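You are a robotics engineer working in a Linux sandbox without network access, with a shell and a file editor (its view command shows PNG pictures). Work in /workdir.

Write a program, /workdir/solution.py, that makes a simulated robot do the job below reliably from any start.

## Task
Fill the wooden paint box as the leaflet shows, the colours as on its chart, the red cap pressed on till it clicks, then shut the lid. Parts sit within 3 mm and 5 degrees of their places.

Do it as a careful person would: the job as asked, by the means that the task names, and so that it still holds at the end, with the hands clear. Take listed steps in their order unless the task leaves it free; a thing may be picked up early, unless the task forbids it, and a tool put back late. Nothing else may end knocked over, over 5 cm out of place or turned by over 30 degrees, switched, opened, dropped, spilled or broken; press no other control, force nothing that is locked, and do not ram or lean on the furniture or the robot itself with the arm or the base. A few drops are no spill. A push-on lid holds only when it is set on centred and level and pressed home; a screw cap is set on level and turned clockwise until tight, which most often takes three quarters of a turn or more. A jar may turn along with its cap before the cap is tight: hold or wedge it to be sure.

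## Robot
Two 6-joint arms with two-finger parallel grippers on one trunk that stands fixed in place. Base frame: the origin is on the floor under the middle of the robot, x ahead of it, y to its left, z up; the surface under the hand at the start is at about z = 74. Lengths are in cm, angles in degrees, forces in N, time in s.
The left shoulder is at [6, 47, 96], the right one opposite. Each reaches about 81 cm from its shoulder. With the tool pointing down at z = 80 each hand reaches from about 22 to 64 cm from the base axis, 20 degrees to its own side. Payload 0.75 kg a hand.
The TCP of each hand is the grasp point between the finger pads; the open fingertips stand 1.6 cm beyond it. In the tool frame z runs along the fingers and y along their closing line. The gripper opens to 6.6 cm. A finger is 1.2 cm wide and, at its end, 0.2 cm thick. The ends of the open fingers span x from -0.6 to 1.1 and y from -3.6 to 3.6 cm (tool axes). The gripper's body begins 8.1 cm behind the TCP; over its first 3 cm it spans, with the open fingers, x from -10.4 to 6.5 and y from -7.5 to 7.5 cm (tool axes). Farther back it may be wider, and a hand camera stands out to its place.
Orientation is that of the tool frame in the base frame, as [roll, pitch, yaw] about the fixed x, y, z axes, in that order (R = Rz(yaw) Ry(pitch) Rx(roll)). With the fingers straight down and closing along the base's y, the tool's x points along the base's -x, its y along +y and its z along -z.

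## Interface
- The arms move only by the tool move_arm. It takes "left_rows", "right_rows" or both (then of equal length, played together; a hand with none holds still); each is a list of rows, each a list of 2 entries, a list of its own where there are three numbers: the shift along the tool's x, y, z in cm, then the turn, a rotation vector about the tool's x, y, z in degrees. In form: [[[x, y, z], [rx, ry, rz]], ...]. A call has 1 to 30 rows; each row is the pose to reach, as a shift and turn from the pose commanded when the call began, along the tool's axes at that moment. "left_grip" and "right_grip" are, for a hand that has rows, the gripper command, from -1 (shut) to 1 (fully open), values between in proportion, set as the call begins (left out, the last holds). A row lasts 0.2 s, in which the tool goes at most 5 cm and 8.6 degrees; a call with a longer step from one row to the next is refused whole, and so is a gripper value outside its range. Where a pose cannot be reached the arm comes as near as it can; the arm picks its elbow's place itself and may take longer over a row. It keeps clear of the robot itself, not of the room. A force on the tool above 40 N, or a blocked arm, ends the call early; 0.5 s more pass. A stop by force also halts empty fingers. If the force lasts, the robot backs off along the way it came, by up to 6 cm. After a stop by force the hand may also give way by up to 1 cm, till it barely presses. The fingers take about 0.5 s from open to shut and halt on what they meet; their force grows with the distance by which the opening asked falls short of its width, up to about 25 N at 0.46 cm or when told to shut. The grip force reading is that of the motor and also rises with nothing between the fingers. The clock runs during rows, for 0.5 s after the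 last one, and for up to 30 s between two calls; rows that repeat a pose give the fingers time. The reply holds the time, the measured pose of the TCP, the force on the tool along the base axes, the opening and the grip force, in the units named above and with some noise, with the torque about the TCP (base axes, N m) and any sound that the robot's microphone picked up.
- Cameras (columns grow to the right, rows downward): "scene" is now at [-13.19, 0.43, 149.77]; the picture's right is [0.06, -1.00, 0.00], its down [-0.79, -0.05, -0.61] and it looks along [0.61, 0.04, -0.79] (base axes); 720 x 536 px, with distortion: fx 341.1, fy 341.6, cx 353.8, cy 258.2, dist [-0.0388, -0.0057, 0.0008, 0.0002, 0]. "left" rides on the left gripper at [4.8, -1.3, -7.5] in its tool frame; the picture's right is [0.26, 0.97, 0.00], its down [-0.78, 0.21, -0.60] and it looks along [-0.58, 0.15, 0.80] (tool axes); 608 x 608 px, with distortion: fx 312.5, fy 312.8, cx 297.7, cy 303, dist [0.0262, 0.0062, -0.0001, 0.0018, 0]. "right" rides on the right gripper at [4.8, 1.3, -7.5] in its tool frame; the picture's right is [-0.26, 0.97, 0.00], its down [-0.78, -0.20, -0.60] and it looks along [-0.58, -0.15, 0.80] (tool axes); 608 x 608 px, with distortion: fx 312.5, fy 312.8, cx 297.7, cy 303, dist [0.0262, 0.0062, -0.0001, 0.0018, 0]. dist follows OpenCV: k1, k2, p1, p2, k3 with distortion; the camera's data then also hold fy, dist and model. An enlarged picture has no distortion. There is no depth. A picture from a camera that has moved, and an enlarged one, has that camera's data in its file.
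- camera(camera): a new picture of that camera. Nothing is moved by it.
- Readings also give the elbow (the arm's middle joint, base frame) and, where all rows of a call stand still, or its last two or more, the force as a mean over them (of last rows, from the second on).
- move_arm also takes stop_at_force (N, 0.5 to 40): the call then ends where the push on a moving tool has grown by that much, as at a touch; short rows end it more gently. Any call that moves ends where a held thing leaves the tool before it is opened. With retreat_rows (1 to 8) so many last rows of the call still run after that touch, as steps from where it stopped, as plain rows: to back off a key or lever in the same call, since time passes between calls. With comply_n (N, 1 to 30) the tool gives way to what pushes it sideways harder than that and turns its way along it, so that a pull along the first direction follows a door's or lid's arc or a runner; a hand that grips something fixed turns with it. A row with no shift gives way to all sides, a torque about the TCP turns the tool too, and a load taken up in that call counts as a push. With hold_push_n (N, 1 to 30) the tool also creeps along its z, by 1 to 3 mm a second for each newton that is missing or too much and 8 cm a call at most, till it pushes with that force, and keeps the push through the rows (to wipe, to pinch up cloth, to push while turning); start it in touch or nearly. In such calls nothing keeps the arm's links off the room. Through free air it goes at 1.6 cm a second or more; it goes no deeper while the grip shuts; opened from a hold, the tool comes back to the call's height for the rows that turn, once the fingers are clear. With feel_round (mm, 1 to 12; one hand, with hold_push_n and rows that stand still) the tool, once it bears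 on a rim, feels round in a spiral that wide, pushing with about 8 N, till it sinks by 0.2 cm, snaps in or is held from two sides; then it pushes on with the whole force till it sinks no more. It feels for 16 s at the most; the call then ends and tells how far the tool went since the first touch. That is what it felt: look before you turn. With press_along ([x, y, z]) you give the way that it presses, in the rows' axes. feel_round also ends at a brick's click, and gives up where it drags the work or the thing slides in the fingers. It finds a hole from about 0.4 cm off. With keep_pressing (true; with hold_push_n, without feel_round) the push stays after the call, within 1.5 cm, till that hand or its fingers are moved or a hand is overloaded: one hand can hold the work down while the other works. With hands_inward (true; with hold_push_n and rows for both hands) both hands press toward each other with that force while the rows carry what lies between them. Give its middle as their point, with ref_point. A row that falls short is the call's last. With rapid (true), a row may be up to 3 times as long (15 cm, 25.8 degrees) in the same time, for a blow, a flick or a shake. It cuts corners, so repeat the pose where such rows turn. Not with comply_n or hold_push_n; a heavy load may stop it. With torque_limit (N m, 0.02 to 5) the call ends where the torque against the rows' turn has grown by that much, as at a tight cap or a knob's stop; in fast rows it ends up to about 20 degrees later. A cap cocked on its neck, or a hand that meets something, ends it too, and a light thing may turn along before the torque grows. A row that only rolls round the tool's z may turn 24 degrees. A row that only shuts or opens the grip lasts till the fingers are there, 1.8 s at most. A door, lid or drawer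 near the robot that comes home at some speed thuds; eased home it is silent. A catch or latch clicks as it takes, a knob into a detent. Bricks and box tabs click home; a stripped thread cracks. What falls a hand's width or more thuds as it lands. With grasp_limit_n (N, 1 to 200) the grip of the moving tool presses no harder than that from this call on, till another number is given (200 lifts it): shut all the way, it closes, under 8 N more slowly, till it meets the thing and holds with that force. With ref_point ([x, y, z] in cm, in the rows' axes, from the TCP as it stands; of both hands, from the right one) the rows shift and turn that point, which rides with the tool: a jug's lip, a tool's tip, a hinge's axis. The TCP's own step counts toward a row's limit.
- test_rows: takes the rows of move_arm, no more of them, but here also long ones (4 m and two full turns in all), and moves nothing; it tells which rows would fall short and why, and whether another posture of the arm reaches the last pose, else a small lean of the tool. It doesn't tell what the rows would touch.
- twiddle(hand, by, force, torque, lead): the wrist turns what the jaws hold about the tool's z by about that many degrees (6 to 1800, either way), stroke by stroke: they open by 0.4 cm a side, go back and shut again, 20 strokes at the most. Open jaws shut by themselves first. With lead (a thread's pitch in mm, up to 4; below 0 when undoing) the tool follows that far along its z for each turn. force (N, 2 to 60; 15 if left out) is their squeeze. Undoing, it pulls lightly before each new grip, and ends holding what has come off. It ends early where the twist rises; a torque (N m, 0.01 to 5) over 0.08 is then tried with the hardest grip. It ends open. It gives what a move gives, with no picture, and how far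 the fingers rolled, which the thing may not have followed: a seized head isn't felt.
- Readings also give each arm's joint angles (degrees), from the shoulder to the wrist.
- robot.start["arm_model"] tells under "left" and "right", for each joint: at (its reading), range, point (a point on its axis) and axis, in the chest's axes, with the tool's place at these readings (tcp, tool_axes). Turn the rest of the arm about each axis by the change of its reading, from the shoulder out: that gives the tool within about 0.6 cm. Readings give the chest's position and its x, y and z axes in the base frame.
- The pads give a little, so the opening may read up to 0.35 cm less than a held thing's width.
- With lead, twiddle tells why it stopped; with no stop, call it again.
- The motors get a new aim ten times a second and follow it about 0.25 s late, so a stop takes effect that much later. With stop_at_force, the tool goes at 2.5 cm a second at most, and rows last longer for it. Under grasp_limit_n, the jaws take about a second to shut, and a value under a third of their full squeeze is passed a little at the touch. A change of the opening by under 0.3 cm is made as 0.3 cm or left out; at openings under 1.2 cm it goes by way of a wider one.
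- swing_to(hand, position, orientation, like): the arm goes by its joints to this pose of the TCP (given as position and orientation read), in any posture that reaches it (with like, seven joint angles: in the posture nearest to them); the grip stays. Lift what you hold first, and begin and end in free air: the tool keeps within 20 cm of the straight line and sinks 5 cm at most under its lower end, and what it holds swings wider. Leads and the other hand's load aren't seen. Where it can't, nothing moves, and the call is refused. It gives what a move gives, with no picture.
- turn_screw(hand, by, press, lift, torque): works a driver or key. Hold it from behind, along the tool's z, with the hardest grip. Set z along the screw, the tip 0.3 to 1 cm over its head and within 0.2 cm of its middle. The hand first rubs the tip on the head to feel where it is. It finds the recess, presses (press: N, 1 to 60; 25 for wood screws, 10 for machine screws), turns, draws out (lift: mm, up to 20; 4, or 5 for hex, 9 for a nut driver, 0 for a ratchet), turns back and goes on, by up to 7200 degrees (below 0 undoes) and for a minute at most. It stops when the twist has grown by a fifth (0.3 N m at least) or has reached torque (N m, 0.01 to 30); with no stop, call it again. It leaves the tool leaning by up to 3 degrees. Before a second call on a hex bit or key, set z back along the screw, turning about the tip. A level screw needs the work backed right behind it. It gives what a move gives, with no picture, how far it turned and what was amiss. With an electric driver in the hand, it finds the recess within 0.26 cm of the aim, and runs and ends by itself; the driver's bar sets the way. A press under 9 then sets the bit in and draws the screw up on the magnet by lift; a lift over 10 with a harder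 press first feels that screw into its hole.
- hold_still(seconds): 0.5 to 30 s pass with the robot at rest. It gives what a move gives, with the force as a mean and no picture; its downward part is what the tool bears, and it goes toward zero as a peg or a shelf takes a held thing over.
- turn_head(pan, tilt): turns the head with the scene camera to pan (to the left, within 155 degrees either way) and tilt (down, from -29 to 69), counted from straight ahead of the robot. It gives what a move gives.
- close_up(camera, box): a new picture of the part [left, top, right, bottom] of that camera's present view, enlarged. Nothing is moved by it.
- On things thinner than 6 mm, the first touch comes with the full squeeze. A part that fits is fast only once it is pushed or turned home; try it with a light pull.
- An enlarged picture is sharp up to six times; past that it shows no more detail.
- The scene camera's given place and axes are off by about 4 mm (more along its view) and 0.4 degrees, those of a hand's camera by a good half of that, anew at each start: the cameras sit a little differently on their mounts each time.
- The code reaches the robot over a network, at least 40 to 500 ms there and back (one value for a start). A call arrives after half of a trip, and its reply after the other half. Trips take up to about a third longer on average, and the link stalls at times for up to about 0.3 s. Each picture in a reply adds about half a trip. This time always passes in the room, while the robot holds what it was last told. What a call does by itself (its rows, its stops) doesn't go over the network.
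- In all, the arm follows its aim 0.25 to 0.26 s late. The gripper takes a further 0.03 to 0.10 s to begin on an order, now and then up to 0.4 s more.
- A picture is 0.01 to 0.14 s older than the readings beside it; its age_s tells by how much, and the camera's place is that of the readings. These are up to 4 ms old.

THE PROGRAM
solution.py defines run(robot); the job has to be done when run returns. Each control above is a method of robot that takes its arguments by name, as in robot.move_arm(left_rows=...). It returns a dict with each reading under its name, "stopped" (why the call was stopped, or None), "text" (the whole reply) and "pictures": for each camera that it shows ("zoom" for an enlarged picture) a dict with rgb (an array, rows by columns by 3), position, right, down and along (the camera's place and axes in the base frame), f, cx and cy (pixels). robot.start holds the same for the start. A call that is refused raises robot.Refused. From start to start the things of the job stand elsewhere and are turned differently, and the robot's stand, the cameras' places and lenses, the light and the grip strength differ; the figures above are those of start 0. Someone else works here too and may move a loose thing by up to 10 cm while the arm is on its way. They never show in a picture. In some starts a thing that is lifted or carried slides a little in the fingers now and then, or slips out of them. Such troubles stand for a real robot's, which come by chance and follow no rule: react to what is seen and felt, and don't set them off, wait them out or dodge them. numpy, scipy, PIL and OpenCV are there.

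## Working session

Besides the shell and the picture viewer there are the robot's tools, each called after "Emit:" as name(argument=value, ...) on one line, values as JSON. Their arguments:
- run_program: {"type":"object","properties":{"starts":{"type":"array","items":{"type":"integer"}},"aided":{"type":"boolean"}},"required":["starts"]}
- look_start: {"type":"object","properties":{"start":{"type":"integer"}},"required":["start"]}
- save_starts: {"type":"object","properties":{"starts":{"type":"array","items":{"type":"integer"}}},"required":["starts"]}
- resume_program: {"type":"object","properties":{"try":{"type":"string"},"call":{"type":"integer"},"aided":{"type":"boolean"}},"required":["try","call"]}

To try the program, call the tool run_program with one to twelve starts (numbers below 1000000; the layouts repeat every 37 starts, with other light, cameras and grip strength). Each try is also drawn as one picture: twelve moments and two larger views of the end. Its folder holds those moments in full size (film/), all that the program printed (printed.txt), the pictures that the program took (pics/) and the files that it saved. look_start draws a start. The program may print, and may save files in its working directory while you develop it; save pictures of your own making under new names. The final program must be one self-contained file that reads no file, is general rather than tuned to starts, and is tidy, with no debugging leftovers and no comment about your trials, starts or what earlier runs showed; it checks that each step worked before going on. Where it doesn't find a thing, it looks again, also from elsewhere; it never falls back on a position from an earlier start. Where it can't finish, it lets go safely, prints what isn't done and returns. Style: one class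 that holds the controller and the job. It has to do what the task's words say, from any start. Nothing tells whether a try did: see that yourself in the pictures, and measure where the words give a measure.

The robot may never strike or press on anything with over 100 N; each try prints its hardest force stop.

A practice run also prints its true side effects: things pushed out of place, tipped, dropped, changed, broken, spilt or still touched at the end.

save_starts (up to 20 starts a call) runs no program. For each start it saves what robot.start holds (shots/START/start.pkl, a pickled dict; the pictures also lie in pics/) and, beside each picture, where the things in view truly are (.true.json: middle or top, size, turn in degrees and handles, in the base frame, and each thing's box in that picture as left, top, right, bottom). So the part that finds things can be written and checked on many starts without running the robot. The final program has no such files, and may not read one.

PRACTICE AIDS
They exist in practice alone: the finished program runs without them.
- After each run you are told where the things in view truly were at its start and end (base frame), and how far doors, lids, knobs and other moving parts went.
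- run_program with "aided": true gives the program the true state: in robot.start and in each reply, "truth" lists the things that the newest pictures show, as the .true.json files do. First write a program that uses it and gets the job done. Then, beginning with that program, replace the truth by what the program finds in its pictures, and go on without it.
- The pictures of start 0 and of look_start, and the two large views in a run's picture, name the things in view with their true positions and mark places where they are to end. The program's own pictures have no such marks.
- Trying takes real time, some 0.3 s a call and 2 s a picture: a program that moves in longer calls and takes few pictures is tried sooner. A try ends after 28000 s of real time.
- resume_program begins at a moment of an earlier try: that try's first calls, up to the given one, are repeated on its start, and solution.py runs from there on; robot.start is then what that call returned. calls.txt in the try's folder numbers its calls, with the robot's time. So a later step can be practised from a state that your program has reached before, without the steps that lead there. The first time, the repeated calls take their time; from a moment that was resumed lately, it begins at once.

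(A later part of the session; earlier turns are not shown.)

```bash
cd /workdir && cat src/30_models.py src/40_parts.py
```

```text
def lid_frame(angle):
    """The lid's frame in the box's: on the hinge, y toward the back of the shut lid, z its top."""
    return pose((0, BOX_WIDTH / 2, 0), turn(X, -angle))


def pocket_outlines():
    """Corners of the straight-sided pockets."""
    shapes = {name: rectangle(*POCKETS[name]) for name in POCKETS if name not in ('pot', 'brush')}
    a, b, c, d = rectangle(*POCKETS['brush'])
    e, f, g, h = rectangle(*FINGER_RECESS)
    shapes['brush'] = [a, (e[0], a[1]), e, f, (f[0], a[1]), b, c, (g[0], c[1]), g, h, (h[0], c[1]), d]
    return shapes


def deck_edges(eye, filled=(), step=0.25):
    """The edges of the box's lower half that show from the eye, but for the filled pockets' rims."""
    edges = [outline(corners, 0, 1, step=step) for name, corners in pocket_outlines().items()
             if name not in filled]
    if 'pot' not in filled:
        edges.append(ring(*POCKETS['pot'][:2], 0, POCKETS['pot'][2] / 2, 1, int(10 / step)))
    rim = outline(rectangle(0, 0, BOX_LENGTH, BOX_WIDTH), 0, -1, step=step)
    edges = np.vstack(edges + [rim[rim[:, 1] < BOX_WIDTH / 2 - 0.1]])
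    lid = lid_frame(LID_OPEN) @ pose((0, -BOX_WIDTH / 2, 0))
    return edges[~behind(edges[:, :3], eye, lid, (BOX_LENGTH, BOX_WIDTH, LID_DEPTH), 0.1)]


def box_blocks(box, angle=LID_OPEN):
    """The box's lower half and its lid as blocks."""
    return [(box @ pose((0, 0, -BOX_HEIGHT)), (BOX_LENGTH, BOX_WIDTH, BOX_HEIGHT)),
            (box @ lid_frame(angle) @ pose((0, -BOX_WIDTH / 2, 0)), (BOX_LENGTH, BOX_WIDTH + 0.6, LID_DEPTH))]


def lid_walls(box, angle):
    """The hollow lid as blocks: its panel, its front wall and its side walls."""
    lid = box @ lid_frame(angle) @ pose((0, -BOX_WIDTH / 2, 0))
    sides = [(lid @ pose((side * BOX_LENGTH / 2, 0, 0)), (1.6, BOX_WIDTH, LID_DEPTH)) for side in (-1, 1)]
    return sides + [(lid @ pose((0, 0, LID_DEPTH - 0.8)), (BOX_LENGTH, BOX_WIDTH, 1.2)),
                    (lid @ pose((0, -BOX_WIDTH / 2 - 0.2, 0)), (BOX_LENGTH, 2.0, LID_DEPTH))]


def tab_hold(angle, azimuth, lean):
    """The tool's pose in the box's frame that pinches the lid's tab, the wrist leaning to the front."""
    R = leaning(azimuth, lean if azimuth == 270 else -lean)
    return tips_at(carry(lid_frame(angle), TAB), R) @ pose(0.3 * Z)


def plinth():
    """The block that the arms stand on."""
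    return pose((PLINTH_FRONT - 40, 0, PLINTH_TOP - 20)), (80, 200, 20)


def finger_section(back, opening, side):
    """Corners of a finger's cross-section this far behind its tip, in the tool frame."""
    inner, outer = opening / 2 + 0.09 * back, opening / 2 + 0.14 + 0.44 * back
    low, high = TIP[0] - 0.5 - 0.35 * back, TIP[0] + 0.5 + 0.2 * back
    return np.array([[x, side * y, TIP[2] - back] for x, y in ((low, inner), (high, inner), (high, outer), (low, outer))])


def finger_edges(eye):
    """The outline of the open fingers' ends as the hand's camera sees it."""
    edges = []
    for side in (-1, 1):
        tip, root = finger_section(0, FULL_OPENING, side), finger_section(3.2, FULL_OPENING, side)
        edges += [line(tip[2], root[2], step=0.1), line(tip[0], root[0], step=0.1), line(tip[0], tip[1], step=0.05)]
    return np.vstack(edges)


def gripper_points(opening):
    """Points on the fingers and points on the gripper's body, in the tool frame."""
    sections = [finger_section(back, opening, side) for side in (-1, 1) for back in (0, 0.4, 0.8, 1.3, 2, 3, 4.5, 6.5)]
    fingers = np.vstack(sections + [(s + np.roll(s, 1, 0)) / 2 for s in sections])

    def grid(xs, ys, zs):
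        return np.stack(np.meshgrid(xs, ys, zs), -1).reshape(-1, 3)

    return fingers, np.vstack([grid(np.linspace(-3.3, 3.3, 5), np.linspace(-7.5, 7.5, 7), [-8.1, -9.6, -11]),
                               grid([-10.4, -8, -5.5], [-2.5, 0, 2.5], [-10, -13, -15.5]),
                               grid([4, 6.5], [-2.6, 0, 2.6], [-7, -9.5]),
                               grid([-3.5, 3.5], [-3.5, 0, 3.5], [-13.5, -16, -18.5, -21, -23.5])])


def finger_shapes(tool, opening):
    """The corners of the convex pieces that the fingers are made of."""
    shapes = []
    for side in (-1, 1):
        shapes.append(np.vstack([finger_section(back, opening, side) for back in (0, 7.5)]))
        shapes.append([[x, side * (opening / 2 + y), z] for x in (-1, 2.3) for y in (1.2, 4) for z in (-3.4, -6)])
    return [carry(tool, shape) for shape in shapes]


def mask_of(view, shapes):
    """Where convex shapes hide the picture."""
    mask = np.zeros(view.image.shape[:2], np.float32)
    for points in shapes:
        hull = cv2.convexHull(pixels(view, points).astype(np.float32))
        cv2.fillConvexPoly(mask, np.rint(hull).astype(np.int32), 1.0)
    return cv2.dilate(mask, np.ones((2 * int(1 + view.focal[0] / 300) + 1,) * 2, np.uint8))


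def pinches():
    """Where the fingers can take hold of the empty box: the tips' place, the azimuths, the span."""
    sites = [((POCKETS[name][0], POCKETS[name][1]), (90, -90), 3.3) for name in COLOURS[1:5] + COLOURS[7:11]]
    sites += [((-11.575, y), (90, -90), 3.85) for y in (4.35, -0.95)]
    return sites + [((POCKETS[name][0], -5.2), (0, 180), 4.6) for name in COLOURS[6:] + ['pad']]


def tips_at(point, R):
    """The tool's pose with these axes that has its fingertips at the point."""
    return pose(point, R) @ pose(-TIP)


def solid(profile, core=(0, 0), frame=np.eye(4), step=0.08, crease=0.6):
    """The edge model of a body whose level sections lie a radius outside a core rectangle.

    The profile runs from the underside's middle to the top's: rows of radius, height and the
    shade of the surface up to the next row (1 light, -1 dark, 0 either).
    """
    radius, height, shade = np.array(profile, float).T
    angles = np.radians(np.add.outer(np.arange(4) * 90, np.linspace(0, 90, 13)).ravel())
    out = np.column_stack([np.cos(angles), np.sin(angles), 0 * angles])
    centres = np.repeat([(i * core[0], j * core[1], 0) for i, j in ((1, 1), (-1, 1), (-1, -1), (1, -1))], 13, 0)
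    corners = centres + radius[:, None, None] * out + height[:, None, None] * Z
    middle = unit(out + np.roll(out, -1, 0))
    normals = unit(np.diff(height)[:, None, None] * middle - np.diff(radius)[:, None, None] * Z)
    shades = np.broadcast_to(shade[:-1, None, None], normals.shape)
    rings = [corners[1:-1], np.roll(corners, -1, 1)[1:-1], normals[:-1], normals[1:], shades[:-1], shades[1:]]
    ribs = [corners[:-1], corners[1:], np.roll(normals, 1, 1), normals, shades, shades]
    table = np.vstack([np.stack(edges, 2).reshape(-1, 6, 3) for edges in (rings, ribs)])
    ends = np.cumsum(norm(table[:, 1] - table[:, 0]))
    marks = np.arange(step / 2, ends[-1], step)
    index = np.searchsorted(ends, marks)
    start, end, normal1, normal2, shade1, shade2 = table[index].transpose(1, 0, 2)
    along = unit(end - start)
    points = end - (ends[index] - marks)[:, None] * along
    outward = unit(normal1 + normal2)
    marked = (shade1 != shade2)[:, 0] | ((normal1 * normal2).sum(1) < crease)
    onward = np.cross(outward, along) * np.sign(shade2 - shade1)

    def edges(eye):
        sight = unit(carry(inv(frame), eye) - points)
        front1, front2 = (normal1 * sight).sum(1) > 0, (normal2 * sight).sum(1) > 0
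        lighter = np.where((front1 & front2)[:, None], onward, -outward * np.where(front1[:, None], shade1, shade2))
        probes = points + np.array([0.3, 0.7, 1.2])[:, None, None] * sight
        hidden = (norm(np.maximum(np.abs(probes[..., :2]) - core, 0))
                  < np.interp(probes[..., 2], height, radius, 0, 0) - 0.05).any(0)
        shown = ((front1 != front2) | front1 & marked) & ~hidden
        return moved(frame, np.column_stack([points, along, lighter])[shown])

    return edges


def lying(radius):
    """The frame of a round part that lies along x."""
    return pose(radius * Z, turn(Y, 90))


def with_wells(body):
    """The mixing dish's edges: its body's and the rims of its two oval wells."""
    well = ring(0, 0, 1.7, 1.0, count=60) * np.tile([1.36, 1.25, 1], 3)
    wells = np.vstack([moved(pose(x * X), well) for x in (-1.55, 1.55)])
    return lambda eye: np.vstack([body(eye), wells])


PAINTS = dict(yellow=(248, 224, 62), orange=(235, 133, 56), red=(209, 63, 62), pink=(236, 152, 183),
              purple=(124, 78, 177), blue=(57, 82, 206), teal=(57, 173, 174), green=(84, 163, 72),
              beige=(220, 187, 148), brown=(124, 78, 57), grey=(150, 155, 163), black=(55, 54, 55))
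WHITE, BLACK, STEEL, CREAM = [(235, 235, 235)], [(60, 60, 64)], [(70, 71, 75), (130, 132, 136)], [(240, 235, 215)]
FOAM, RED = [(235, 190, 95), (250, 220, 135)], [(240, 80, 80), (240, 130, 130)]
SQUARE, ROUND = (0, 90, 180, 270), range(0, 360, 30)
LEANS = np.arange(-135, 136, 7.5)
PAN = Record(size=(2.4, 3.8, 1.7), period=180, azimuths=SQUARE, pinch=1.25, force=200, bite=0.3, play=0.05,
             marks=[((0, y, 1.7), list(PAINTS.values())) for y in (-1, 1)],
             edges=solid([(0, 0, 0), (0.16, 0, 0), (0.16, 1.7, 1), (0.06, 1.7, -1), (0, 1.7, 0)], (1.04, 1.74)))
PARTS = dict.fromkeys(COLOURS, PAN)
PARTS['pot'] = Record(size=(3.2, 3.2, 2.0), period=30, azimuths=ROUND, pinch=0.85, force=200, bite=0.3, play=0.05,
                      marks=[((0, y, 2), STEEL) for y in (-0.6, 0.6)],
                      edges=solid([(0, 0, 0), (1.6, 0, 0), (1.6, 1.3, 0), (1.4, 1.3, 0), (1.4, 1.84, 0),
                                   (1.29, 2, 0), (0, 2, 0)], crease=0.95))
PARTS['pad'] = Record(size=(2.6, 3.8, 1.9), period=180, azimuths=SQUARE, pinch=1.05, force=4, bite=0.45, play=0.05,
                      marks=[((0, y, 1.9), FOAM) for y in (-1.1, 0, 1.1)],
                      edges=solid([(0, 0, 0), (0.15, 0.04, 0), (0.26, 0.15, 0), (0.3, 0.3, 0), (0.3, 1.6, 0),
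                                   (0.26, 1.75, 0), (0.15, 1.86, 0), (0, 1.9, 0), (-0.1, 1.9, 0)], (1.0, 1.6)))
PARTS['dish'] = Record(size=(6.6, 3.8, 1.7), period=180, azimuths=(0, 180), pinch=1.15, force=200, bite=0.3, play=0.05,
                       marks=[((x, y, 1.7), WHITE) for x, y in ((0, 1.3), (0, -1.3), (2.7, 1.3), (-2.7, -1.3))],
                       edges=with_wells(solid([(0, 0, 1), (0.03, 0, 1), (0.03, 1.7, 1), (0, 1.7, 1)], (3.27, 1.87))))
PARTS['cap'] = Record(size=(3.3, 3.3, 1.0), period=30, azimuths=ROUND, pinch=0.35, force=200, bite=0.3, play=0.05,
                      marks=[((x, y, 1), RED) for x, y in ((1, 0), (-0.5, 0.9), (-0.5, -0.9))],
                      edges=solid([(0, 0, 0), (1.655, 0, 0), (1.655, 0.92, 0), (1.56, 1.02, 0.1), (0, 1.02, 0)]))
PARTS['vial'] = Record(size=(6.0, 1.8, 1.8), period=360, azimuths=(0, 180), pinch=0.6, force=200, bite=0.55, play=0.2,
                       marks=[((-1.6, 0, 1.7), CREAM), ((0, 0, 1.7), CREAM), ((2.4, 0, 1.7), BLACK + STEEL)],
                       edges=solid([(0, -3, 0), (0.79, -3, 0), (0.91, -2.85, 0), (0.92, -2.21, 1), (0.92, 0.61, 0),
                                    (0.9, 1.1, 0), (0.77, 1.69, -1), (0.89, 1.69, -1), (0.89, 2.93, -1), (0.82, 3, -1),
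                                    (0, 3, 0)], frame=lying(0.9)))
PARTS['brush'] = Record(size=(15.4, 1.15, 1.15), period=360, azimuths=(0, 180), pinch=0.3, force=200, bite=0.65, play=0.2,
                        marks=[((-3, 0, 0.6), STEEL), ((2, 0, 0.6), STEEL), ((4, 0, 0.9), WHITE + CREAM),
                               ((6, 0, 0.6), [(95, 70, 62)])],
                        edges=solid([(0, -7.7, -1), (0.37, -7.7, -1), (0.52, -5, -1), (0.56, -2, -1), (0.58, 2.97, 1),
                                     (0.53, 5, -1), (0.5, 5.9, -1), (0.29, 6.8, -1), (0.03, 7.7, 0)],
                                    frame=lying(0.575), step=0.15))


def colours_at(view, T, marks):
    """The picture's colour at each of a part's marks."""
    patch = [(x, y, 0) for x, y in product((-0.15, 0, 0.15), repeat=2)]
    return np.median(sample(view.image, pixels(view, carry(T, [np.add(point, patch) for point, _ in marks]))), 1)


def discord(view, T, marks):
    """How far the picture's colours are from those of a part's marks."""
    return np.mean([min(0.6, unlike(np.array(colours), seen).min())
                    for seen, (_, colours) in zip(colours_at(view, T, marks), marks)])


def leeway(part, shifts, tilt, yaw):
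    """How far a part may be off, without the turn that a round one doesn't show."""
    turns = (tilt * (part.period != 360), tilt, yaw * (part.period != 30))
    return freedom(pose(part.size[2] / 2 * Z), shifts, turns)


def sightings(tiles, part, count, taken):
    """The likeliest places of parts of one shape in tiles (view, area), but for the taken spots."""
    yaws = np.arange(0, part.period, 30 if part.period == 30 else min(7.5, 45 / part.size[0]))
    guesses, found, taken = [], [], list(taken)
    for view, area in tiles:
        guesses += search(view, lambda eye: part.edges(eye)[::3], area, TABLE + 0.5, yaws, 6, count, part.marks, part.size[2])
    for guess in sorted(guesses, key=lambda guess: -guess.score):
        if len(found) < count and all(norm(guess.pose[:2, 3] - spot) > 2 for spot in taken):
            view = guess.view
            seen = fit(view, guess.pose, part.edges, leeway(part, (0.2, 0.2, 0.1), 0, 3))
            if seen.met < 0.8:
                tilted = fit(view, seen.pose, part.edges, leeway(part, (0.2, 0.2, 0.1), 10, 5))
                seen = tilted if tilted.met > seen.met + 0.1 else seen
            seen.colour = colours_at(view, seen.pose, part.marks).mean(0)
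            seen.merit = seen.met + guess.score - 1.5 * discord(view, seen.pose, part.marks)
            found.append(seen)
            taken.append(seen.pose[:2, 3])
    return found


def grasp_of(part, azimuth, lean):
    """The tool's pose in a part's frame."""
    return tips_at(part.pinch * Z, leaning(azimuth, lean))


def width_in(part, grasp):
    """How wide a part is between the fingers."""
    return part.size[0] if part.period == 30 else part.size[np.abs(grasp[:3, 1]).argmax()]


def seat_of(name):
    """A part's pose in the box's frame once it is in its place."""
    if name == 'cap':
        return seat_of('pot') @ pose((PARTS['pot'].size[2] - NECK_HEIGHT) * Z)
    return pose((*POCKETS[name][:2], -POCKET_DEPTH))


def way_of(name, corner):
    """The level direction in which a part is pushed to find the side of its place."""
    way = np.array([corner[0], corner[1] * (PARTS[name].period != 360), 0.0])
    return unit(way) if PARTS[name].period == 30 else way


def entry(name, corner, shift, depth, share=1.0):
    """A part's pose in the box's frame on its way in: one corner low, and shifted toward its stop.

    A part's low corner finds the pocket's wall ahead of it; the cap's low side hooks over the neck.
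    """
    part, way = PARTS[name], way_of(name, corner)
    size = np.array(part.size)
    low, full, rise = (-way, NECK_HEIGHT, 0.6) if name == 'cap' else (way, POCKET_DEPTH, part.bite + 0.1)
    tilt = turn(np.cross(Z, low * rise / size), np.degrees(share))
    return seat_of(name) @ pose(shift * way + (full - depth) * Z) @ about(low * size / 2, tilt)


def entry_stages(part):
    """The way in, as rows of shift, depth, share of the tilt, sideways push and downward push."""
    stop = part.play + 0.07
    stages = [(-0.3, depth, 1, 0, 0) for depth in np.r_[np.arange(-0.1, part.bite - 0.05, 0.2), part.bite, part.bite]]
    stages += [(shift, part.bite, 1, push, 0) for shift, push in zip(np.linspace(-0.3, stop, 4)[1:], (0.3, 0.6, 0.9))]
    stages += stages[-1:] * 2
    stages += [(stop, part.bite + (POCKET_DEPTH - part.bite) * share, 1 - share, 0.9, 2.5 * share)
               for share in np.arange(1, 9) / 8]
    return stages + [(0.05, POCKET_DEPTH, 0, 0.5, 4), (0, POCKET_DEPTH, 0, 0, 4)]


def misfit(name, off):
    """How far a part that is off its seat by this pose lies beyond its play, or sticks up."""
    part = PARTS[name]
    rim = np.array(list(product((-0.5, 0.5), (-0.5, 0.5), [0]))) * part.size
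    aside = carry(off, part.size[2] / 2 * Z)[:2]
    return max(np.abs(aside).max() - part.play, np.abs(carry(off, rim)[:, 2]).max() / 1.5)
```

```bash
cd /workdir && sed -n 1,430p src/60_job.py
```

```text
class PaintBoxJob:
    """The controller of both arms, and the job. A step that can't go on raises RuntimeError."""

    def __init__(self, robot):
        self.robot = robot
        self.state = dict(robot.start)
        self.random = np.random.default_rng(0)
        self.lenses = {camera: view_of(picture) for camera, picture in robot.start['pictures'].items()}
        self.arms = {hand: Record(errors=np.zeros(len(ERROR_SPREAD)), mount=np.eye(4), aim=None, trim=np.zeros(6),
                                  camera=inv(self.reading(hand)) @ self.lenses[hand].pose,
                                  synced=False, load=None, grasp=None) for hand in HANDS}
        self.box = None
        self.home = None
        self.lid = LID_OPEN
        self.room = None
        self.poses = {}
        self.placed = []
        self.clicked = False

    # Readings and pictures.

    def call(self, control, **arguments):
        try:
            self.state.update(getattr(self.robot, control)(**arguments))
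        except self.robot.Refused as refusal:
            raise RuntimeError(f'{control} was refused: {refusal}') from None
        self.clicked |= 'click' in self.state['text']
        return self.state

    def reading(self, hand):
        axes = Rotation.from_euler('xyz', self.state[f'{hand}_orientation'], degrees=True)
        return pose(self.state[f'{hand}_position'], axes.as_matrix())

    def angles(self, hand, T=None):
        """The joint readings now, or those at which the tool truly has the pose T."""
        return backward(hand, self.reading(hand)) if T is None else true_angles(hand, self.arms[hand].errors, T)

    def tool(self, hand):
        """Where the tool truly is."""
        return true_pose(hand, self.arms[hand].errors, self.angles(hand))

    def opening(self, hand):
        return self.state[f'{hand}_width']

    def lens(self, hand, tool):
        """A hand's camera as it stands with the tool at this pose."""
        arm = self.arms[hand]
        return Record(**{**vars(self.lenses[hand]), 'pose': tool @ arm.mount @ arm.camera})

    def look(self, camera, points=None):
        """A new picture with the camera's true pose, enlarged on the points if some are given."""
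        if points is None:
            view = view_of(self.call('camera', camera=camera)['pictures'][camera])
        else:
            lens = self.lens(camera, self.tool(camera)) if camera in HANDS else self.lenses[camera]
            size = np.array(lens.image.shape[1::-1])
            uv = np.clip(pixels(lens, points), 0, size)
            half = size / 2 * np.clip((np.ptp(uv, axis=0) / size).max(), 1 / 6, 0.99)
            middle = np.clip((uv.min(0) + uv.max(0)) / 2, half, size - half)
            box = [int(edge) for edge in np.r_[middle - half, middle + half]]
            view = view_of(self.call('close_up', camera=camera, box=box)['pictures']['zoom'])
        if camera in HANDS:
            arm = self.arms[camera]
            view.angles = backward(camera, view.pose @ inv(arm.camera))
            view.tool = true_pose(camera, arm.errors, view.angles)
            view.pose = view.tool @ arm.mount @ arm.camera
            view.hidden = mask_of(view, finger_shapes(view.tool, self.opening(camera)))
        return view

    # Moving.

    def sync(self, hand):
        """Makes the commanded pose a known one; the hand is in free air."""
        arm, q = self.arms[hand], self.angles(hand)
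        arm.aim = forward(hand, q - droop(q)[0])
        self.call('swing_to', hand=hand, position=arm.aim[:3, 3].tolist(),
                  orientation=Rotation.from_matrix(arm.aim[:3, :3]).as_euler('xyz', degrees=True).tolist())
        arm.synced = True

    def send(self, hand, aims, opening=None, **options):
        """Plays commanded poses; tells why the arm stopped early, if it did."""
        arm = self.arms[hand]
        rows = [T for A, B in zip([arm.aim] + aims, aims) for T in between(A, B, 4.8, 8.2)]
        if opening is not None:
            options[f'{hand}_grip'] = float(np.clip(2 * opening / FULL_OPENING - 1, -1, 1))
        for first in range(0, len(rows), 30):
            steps = [inv(arm.aim) @ T for T in rows[first:first + 30]]
            options[f'{hand}_rows'] = [[T[:3, 3].tolist(), rotvec(T).tolist()] for T in steps]
            stopped = self.call('move_arm', **options)['stopped']
            if stopped:
                arm.aim, arm.synced = self.reading(hand), False
                return stopped
            arm.aim = rows[first:first + 30][-1]
        return None

    def play(self, hand, poses, pushes=None, **options):
        """Takes the true tool through the poses, allowing for the joints' droop and friction."""
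        arm, q = self.arms[hand], self.angles(hand)
        sense, aims = np.zeros(6), []
        for i, T in enumerate(poses):
            goal = self.angles(hand, T)
            if pushes is not None:
                goal = goal + give(hand, goal, pushes[i])
            sense = np.where(np.abs(goal - q) > 0.04, np.clip((goal - q) / 0.15, -1, 1), sense)
            sag, band = droop(goal)
            aims.append(forward(hand, goal - sag + sense * band + arm.trim))
            q = goal
        return self.send(hand, aims, **options)

    def move(self, hand, T, step=2.5, **options):
        """Goes straight to a pose."""
        return self.play(hand, between(self.tool(hand), T, step, 2.2 * step), **options)

    def settle(self, hand, T, within=0.12, tries=4):
        """Brings the fingertips to a pose in free air by the readings; tells how far off they are."""
        arm = self.arms[hand]
        for attempt in range(tries + 1):
            error = inv(T) @ self.tool(hand)
            off = max(norm(carry(error, TIP) - TIP), 0.12 * norm(rotvec(error)))
            if off < within or attempt == tries or self.move(hand, T):
                return off
            arm.trim += np.clip(0.5 * (self.angles(hand, T) - self.angles(hand)), -0.3, 0.3)

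    def grip(self, hand, opening, **options):
        """Opens or shuts the fingers where the hand is."""
        self.send(hand, [self.arms[hand].aim] * 3, opening, **options)
        return self.opening(hand)

    def part_blocks(self, *but):
        """The loose parts and those in the box, as blocks."""
        poses = {**self.poses, **{name: self.box @ seat_of(name) for name in self.placed}}
        return [(T, PARTS[name].size) for name, T in poses.items() if name not in but]

    def obstacles(self, *but):
        """The plinth, the box's deck and lid and the parts, as blocks."""
        blocks = [plinth()] + self.part_blocks(*but)
        if self.box is not None:
            blocks += lid_walls(self.box, self.lid) + box_blocks(self.box)[:1] * ('deck' not in but)
        return blocks

    def outline(self, hand):
        """Points on the gripper and on what it holds, in the tool frame."""
        arm = self.arms[hand]
        points = list(gripper_points(self.opening(hand)))
        if arm.load:
            points.append(carry(inv(arm.grasp), hull_points(PARTS[arm.load].size)))
        return np.vstack(points)

    def free_run(self, hand, path, points, blocks, margin, start=None, spare=1.0):
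        """How many of these poses the arm can pass smoothly, with the points clear of the blocks."""
        last = start
        for done, T in enumerate(path):
            q = self.angles(hand, T)
            if (slack(q) < spare or last is not None and np.abs(q - last).max() > 40
                    or gap(np.vstack([carry(T, points), forearm_points(hand, q)]), blocks) < margin):
                return done
            last = q
        return len(path)

    def route(self, hand, goal, floor):
        """A free way up, across with nothing lower than the floor, and down to the goal."""
        start, points, blocks = self.tool(hand), self.outline(hand), self.obstacles(self.arms[hand].load)
        margin = 0.7 if self.arms[hand].errors.any() else 2.5
        near_start, near_goal = (min(margin, gap(carry(T, points), blocks) - 0.15) for T in (start, goal))
        spare = min(0.0, slack(self.angles(hand)) - 0.5)
        middle = (start[:2, 3] + goal[:2, 3]) / 2
        vias = [None] + list(middle + self.random.uniform((-22, -18), (8, 18), (40, 2)))

        def length(option):
            rise, via, spin = option
            spots = np.array([start[:2, 3]] + [via] * (via is not None) + [goal[:2, 3]])
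            over_floor = self.arms[hand].load is not None and via is not None and via[0] < self.room.front + 4
            return norm(np.diff(spots, axis=0)).sum() + 5 * rise + 0.01 * abs(spin) + 100 * over_floor

        options = [(rise, via, spin) for rise in (0, 1, 3, 8, 14, 20) for via in vias for spin in (0, 360, -360)]
        for rise, via, spin in sorted(options, key=length):
            a, b = (drawn_in(hand, raised(T, max(0, floor + rise - carry(T, points)[:, 2].min()))) for T in (start, goal))
            path = [start]
            for leg, room in ((between(start, a), near_start),
                              ([drawn_in(hand, T) for T in sweep(a, b, via, spin)], min(near_start, near_goal)),
                              (between(b, goal), near_goal)):
                if self.free_run(hand, leg, points, blocks, room, self.angles(hand, path[-1]), spare) < len(leg):
                    break
                path += leg
            else:
                return path[1:]
        raise RuntimeError(f'the {hand} arm has no free way')

    def travel(self, hand, goal, floor=TABLE + 5, **options):
        """Goes to a pose by a free way."""
        arm = self.arms[hand]
        if not arm.synced:
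            self.sync(hand)
        arm.trim[:] = 0
        stopped = self.play(hand, self.route(hand, goal, floor), **options)
        if stopped:
            raise RuntimeError(f'the {hand} arm was stopped on its way: {stopped}')

    def park(self, hand):
        """Takes an arm out of the scene camera's view and out of the other arm's way."""
        goal = pose((27, -SENSE[hand] * 58, 101), leaning(180, -10))
        if norm(self.tool(hand)[:3, 3] - goal[:3, 3]) > 4:
            self.travel(hand, goal, TABLE + 8)

    # Finding the box, and by it the arms' errors.

    def deck_model(self, step=0.25):
        """The edge model of the box's lower half with the parts that are in it."""
        def edges(eye):
            found = [deck_edges(eye, self.placed, step)]
            for name in self.placed:
                own = moved(seat_of(name), PARTS[name].edges(eye - seat_of(name)[:3, 3]))
                found.append(own[own[:, 2] > 0.1][::int(step / 0.05)])
            found = np.vstack(found)
            for name in self.placed:
                found = found[~behind(found[:, :3], eye, seat_of(name), PARTS[name].size, -0.15)]
            return found

        return edges

    def find_box(self):
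        """Finds the box in the scene camera's view, with both arms out of the way."""
        for hand in HANDS:
            self.park(hand)
        for area in ((25, 70, -24, 20), (20, 75, -50, 0), (20, 75, 0, 50)):
            view = self.look('scene', np.array([(x, y, DECK) for x in area[:2] for y in np.add(area[2:], (-8, 8))]))
            guesses = search(view, self.deck_model(0.7), area, DECK, np.arange(0, 360, 3), 4)
            fits = [fit(view, guess.pose, self.deck_model(), freedom(np.eye(4), (0.3, 0.3, 0), (0, 0, 2)))
                    for guess in guesses]
            best = max(fits, key=lambda found: found.count)
            if best.met > 0.45:
                self.box = best.pose
                return view
        raise RuntimeError('the box is not to be seen')

    def viewpoints(self, hand, count):
        """Tool poses above the lid's height from which the deck shows, as unlike each other as may be."""
        options, body = [], np.vstack(gripper_points(FULL_OPENING))
        deck = deck_edges(20 * Z, step=1.5)[:, :3]
        for _ in range(4000):
            x, y, z, azimuth, lean, roll = self.random.uniform((-20, -20, 21, 0, -15, -20), (10, 20, 26, 360, 40, 20))
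            T = pose(self.box[:3, 3] + (x, y, z), leaning(azimuth, lean) @ turn(X, roll))
            q = self.angles(hand, T)
            if slack(q) < 4 or abs(q[3]) > 70 or carry(T, body)[:, 2].min() < DECK + 18:
                continue
            lens = self.lens(hand, T)
            uv = pixels(lens, carry(self.box, deck))
            free = inside(lens, uv, 30) & ((uv[:, 1] < 210) | (np.abs(uv[:, 0] - 304) < 90))
            free &= ~behind(carry(self.box, deck), lens.pose[:3, 3], *box_blocks(self.box)[1], 0.5)
            options.append((free.mean(), q * (2, 1, 1, 1.5, 1.5, 0.7), T))
        options = sorted(options, key=lambda option: -option[0])[:max(4 * count, len(options) // 5)]
        chosen = options[:1]
        while len(chosen) < min(count, len(options)):
            chosen.append(max(options, key=lambda option: min(norm(option[1] - q) for _, q, _ in chosen)))
        return [T for _, _, T in sorted(chosen, key=lambda option: option[1][5])]

    def calibrate(self, hand):
        """Learns how the camera sits by the fingers, and the arm's errors by views of the box."""
        arm = self.arms[hand]
        for _ in range(3):
            box, sightings, mounts = self.box, [], []
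            for T in self.viewpoints(hand, 7):
                self.travel(hand, T, DECK + 18, opening=FULL_OPENING)
                view = self.look(hand)
                found = fit(view, box, self.deck_model(), freedom(inv(box) @ view.tool, 0.6, 3.5))
                if found.met > 0.6:
                    sightings.append((view.angles, inv(view.pose) @ found.pose))
                del view.hidden
                view.pose = arm.camera
                fingers = fit(view, np.eye(4), finger_edges, freedom(arm.camera, (0.17, 0.17, 0.25), 0.25))
                if fingers.met > 0.7:
                    mounts.append(np.r_[fingers.pose[:3, 3], rotvec(fingers.pose)])
            self.find_box()
            if len(sightings) < 5 or not mounts or shift_between(box, self.box) > 0.5:
                continue
            middle = np.median(mounts, 0)
            mount = inv(pose(middle[:3], turn(middle[3:])))

            def misses(errors):
                poses = [inv(box) @ true_pose(hand, errors, q) @ mount @ arm.camera @ seen for q, seen in sightings]
                return np.array([np.r_[T[:3, 3] / 0.08, rotvec(T) / 0.2] for T in poses])

            errors = least_squares(lambda e: np.r_[misses(e).ravel(), e / ERROR_SPREAD], arm.errors,
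                                   loss='soft_l1', f_scale=2).x
            if (np.abs(misses(errors)).max(1) < 3).sum() >= 5:
                arm.errors, arm.mount = errors, mount
                return
        raise RuntimeError(f'the {hand} arm could not be calibrated')

    def sight_box(self, hand, view=None):
        """Corrects the box's pose from a hand's camera; tells whether the box was where it should be."""
        view = view or self.look(hand)
        near, whole = carry(inv(self.box) @ view.tool, TIP) * (1, 1, 0), self.deck_model(0.15)

        def model(eye):
            edges = whole(eye)
            return edges[norm(edges[:, :3] - near) < 10]

        best = None
        for off in (0.3, 0.6):
            found = fit(view, self.box, model, freedom(pose(near), (off, off, 0.2), (0.3, 0.3, 3.5 * off)))
            best = found if best is None or found.met > best.met + 0.03 else best
            if best.met > 0.75:
                break
        self.note('box', 'box', view, best, self.box)
        if best.met < 0.6 or best.count < 60:
            return False
        self.box = best.pose
        return True

    # Bringing the box within both arms' reach.

    def survey_room(self):
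        """Finds the table's free stretch round the box: its front edge, its right and left limits."""
        view, scale = self.look('scene'), 3
        x, y = self.box[:2, 3]
        points, image, _ = plan_view(view, (15, x + 14, y - 32, y + 32), TABLE, scale)
        flat_points, eye = points.reshape(-1, 3), view.pose[:3, 3]
        hidden = np.any([behind(flat_points, eye, *block, 1.2) for block in box_blocks(self.box)], 0)
        hidden = hidden.reshape(points.shape[:2])
        hue = np.log(cv2.medianBlur(image, 5) + 8)
        hue -= hue.mean(2, keepdims=True)
        beside = cv2.dilate(hidden.astype(np.uint8), np.ones((5 * scale,) * 2)).astype(bool) & ~hidden
        colours = hue[beside][::5]
        mat = colours[(norm(colours[:, None] - colours[::5]) < 0.08).sum(1).argmax()]
        share = hue @ mat / (mat @ mat)
        free = (share > 0.5) & (norm(hue - share[..., None] * mat) < 0.6 * norm(mat))
        xs, ys = points[:, 0, 0], points[0, :, 1]
        rows = (free | hidden)[:, np.abs(ys - y) < 10].mean(1) > 0.6
        front = xs[np.convolve(rows, np.ones(2 * scale), 'valid').argmax()]
        within = (xs > front + 3) & (xs < front + 30)
        taken = (~free & ~hidden)[within].mean(0) > 0.12
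        right, left = ys[taken & (ys < y - 6)].max(initial=y - 25), ys[taken & (ys > y + 6)].min(initial=y + 25)
        self.room = Record(front=front, right=right, left=left)

    def in_room(self, x, y, yaw):
        """The box's pose nearest to this one that stands well on the table and clear of everything."""
        base, lid = (carry(T, hull_points(size)) for T, size in box_blocks(flat(0, 0, DECK, yaw)))
        points = np.vstack([base, lid])
        sides = points[points[:, 2] < DECK + 0.5, 1]
        low, high = self.room.right + 1 - sides.min(), self.room.left - 1 - sides.max()
        weight = (base.mean(0) + lid.mean(0)) / 2
        x = max(x, self.room.front + 9 - min(weight[0], 0), PLINTH_FRONT + 4 - points[points[:, 2] < PLINTH_TOP + 2, 0].min())
        return flat(x, np.clip(y, low, high) if low < high else (low + high) / 2, DECK, yaw)

    def best_place(self):
        """The pose of the box, open toward the paints, in which its pockets and lid are best reached."""
        here, options = self.box, []
        for yaw, y in product((-95, -110, -125), (-3, 3, 9)):
            place = self.in_room(37, y, yaw)
            if any(shift_between(place, other) < 2 for _, other in options):
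                continue
            self.box = self.home = place
            cost = 2 * 6 * np.exp(-self.lid_stroke(place, LID_OPEN).ease / 5) + 0.01 * abs(wrap(yaw - yaw_of(here)))
            for name, handover in (('yellow', (0, 8)), ('blue', (0, 8)), ('black', (0, 8)), ('dish', (3, 0)), ('brush', (3, 0))):
                cost += min((self.hold_costs(name).min((1, 2)) + handover).min(), 50)
            options.append((cost, place))
        self.box = here
        self.note('goals', 'box', [(round(c, 1), T[:2, 3].round(1), round(yaw_of(T))) for c, T in options])
        return min(options, key=lambda option: option[0])[1]

    def box_path(self, goal):
        """The poses through which the box slides to the goal: first toward the robot, then round."""
        here = flat(*self.box[:2, 3], DECK, yaw_of(self.box))
        yaw, spin = yaw_of(here), wrap(yaw_of(goal) - yaw_of(here))
        turning = [self.in_room(*goal[:2, 3], yaw + share * spin) for share in np.linspace(0, 1, int(abs(spin) / 5) + 2)]
        path = [here]
        for T in turning:
            path += between(path[-1], T, 1.5)
        return path[1:]

    def best_stroke(self, path):
        """The hand and the hold that take the box farthest along the path."""
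        best, lid = None, box_blocks(np.eye(4))[1:]
        for (x, y), azimuths, span in pinches():
            points = np.vstack(gripper_points(span + 1.6))
            for azimuth, lean, hand in product(azimuths, (-15, 0, 10, 20, 30, 38), HANDS):
                hold = tips_at((x, y, 0.45 * np.sin(np.radians(abs(lean))) - 0.6), leaning(azimuth, lean))
                if gap(carry(hold, points), lid) < 1.0 or slack(self.angles(hand, raised(self.box @ hold, 4))) < 1:
                    continue
                done, last = -1, None
                for box in [self.box] + path:
                    if not self.free_run(hand, [box @ hold], points, [plinth(), box_blocks(box)[1]], 1.0, last):
                        break
                    done, last = done + 1, self.angles(hand, box @ hold)
                merit = done - 0.2 * np.hypot(x, y - 3) - 0.04 * abs(lean - 10)
                if done > 0 and (best is None or merit > best.merit):
                    best = Record(merit=merit, hand=hand, hold=hold, span=span, path=path[:done])
        if best is None:
            raise RuntimeError('the box is out of reach')
        return best

    def slide_box(self, stroke):
        """Takes hold of the box and slides it along a stroke."""
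        hand, hold, arm = stroke.hand, stroke.hold, self.arms[stroke.hand]
        planned = self.box
        self.travel(hand, raised(self.box @ hold, 3.5), opening=min(stroke.span + 1.8, FULL_OPENING))
        if not self.sight_box(hand) or shift_between(planned, self.box) > 1.5:
            return
        self.settle(hand, raised(self.box @ hold, 1.0), 0.2)
        self.move(hand, self.box @ hold, 0.5)
        self.settle(hand, self.box @ hold, 0.15, 2)
        self.note('stroke', hand, hold[:3, 3], carry(hold, TIP), stroke.span, len(stroke.path))
        if abs(self.grip(hand, 0, grasp_limit_n=200) - stroke.span) < 0.5:
            hold, done = raised(inv(self.box) @ self.tool(hand), 0.15), 0
            for _ in range(len(stroke.path)):
                lag = shift_between(self.tool(hand), stroke.path[max(done - 1, 0)] @ hold @ pose(TIP) @ pose(-TIP))
                if done == len(stroke.path) and lag < 0.8:
                    break
                onward = stroke.path[done:done + 2] if lag < 3 else []
                done += len(onward)
                poses = [box @ hold for box in onward or stroke.path[done - 1:done]]
                stopped = self.play(hand, poses)
                self.note('slide', hand, done, 'lag %.1f' % lag, self.angles(hand, poses[-1]) - self.angles(hand), arm.trim, self.opening(hand), self.state[hand + '_contact_force'], show(inv(poses[-1]) @ self.tool(hand)))
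                if stopped or abs(self.opening(hand) - stroke.span) > 0.6:
                    break
                behind_by = self.angles(hand, poses[-1]) - self.angles(hand)
                arm.trim = np.clip(arm.trim + 0.5 * behind_by, -MOST_TRIM, MOST_TRIM)
        arm.trim[:] = 0
        self.box = self.tool(hand) @ inv(hold)
        self.move(hand, self.tool(hand))
        self.grip(hand, stroke.span + 1.2)
        self.move(hand, drawn_in(hand, raised(self.tool(hand), 3)), 1)

    def fetch_box(self, goal):
        """Slides the box to where both arms can work in it."""
        for _ in range(10):
            off = inv(goal) @ self.box
            if norm(off[:2, 3]) < 1.5 and abs(yaw_of(off)) < 6:
                return
```

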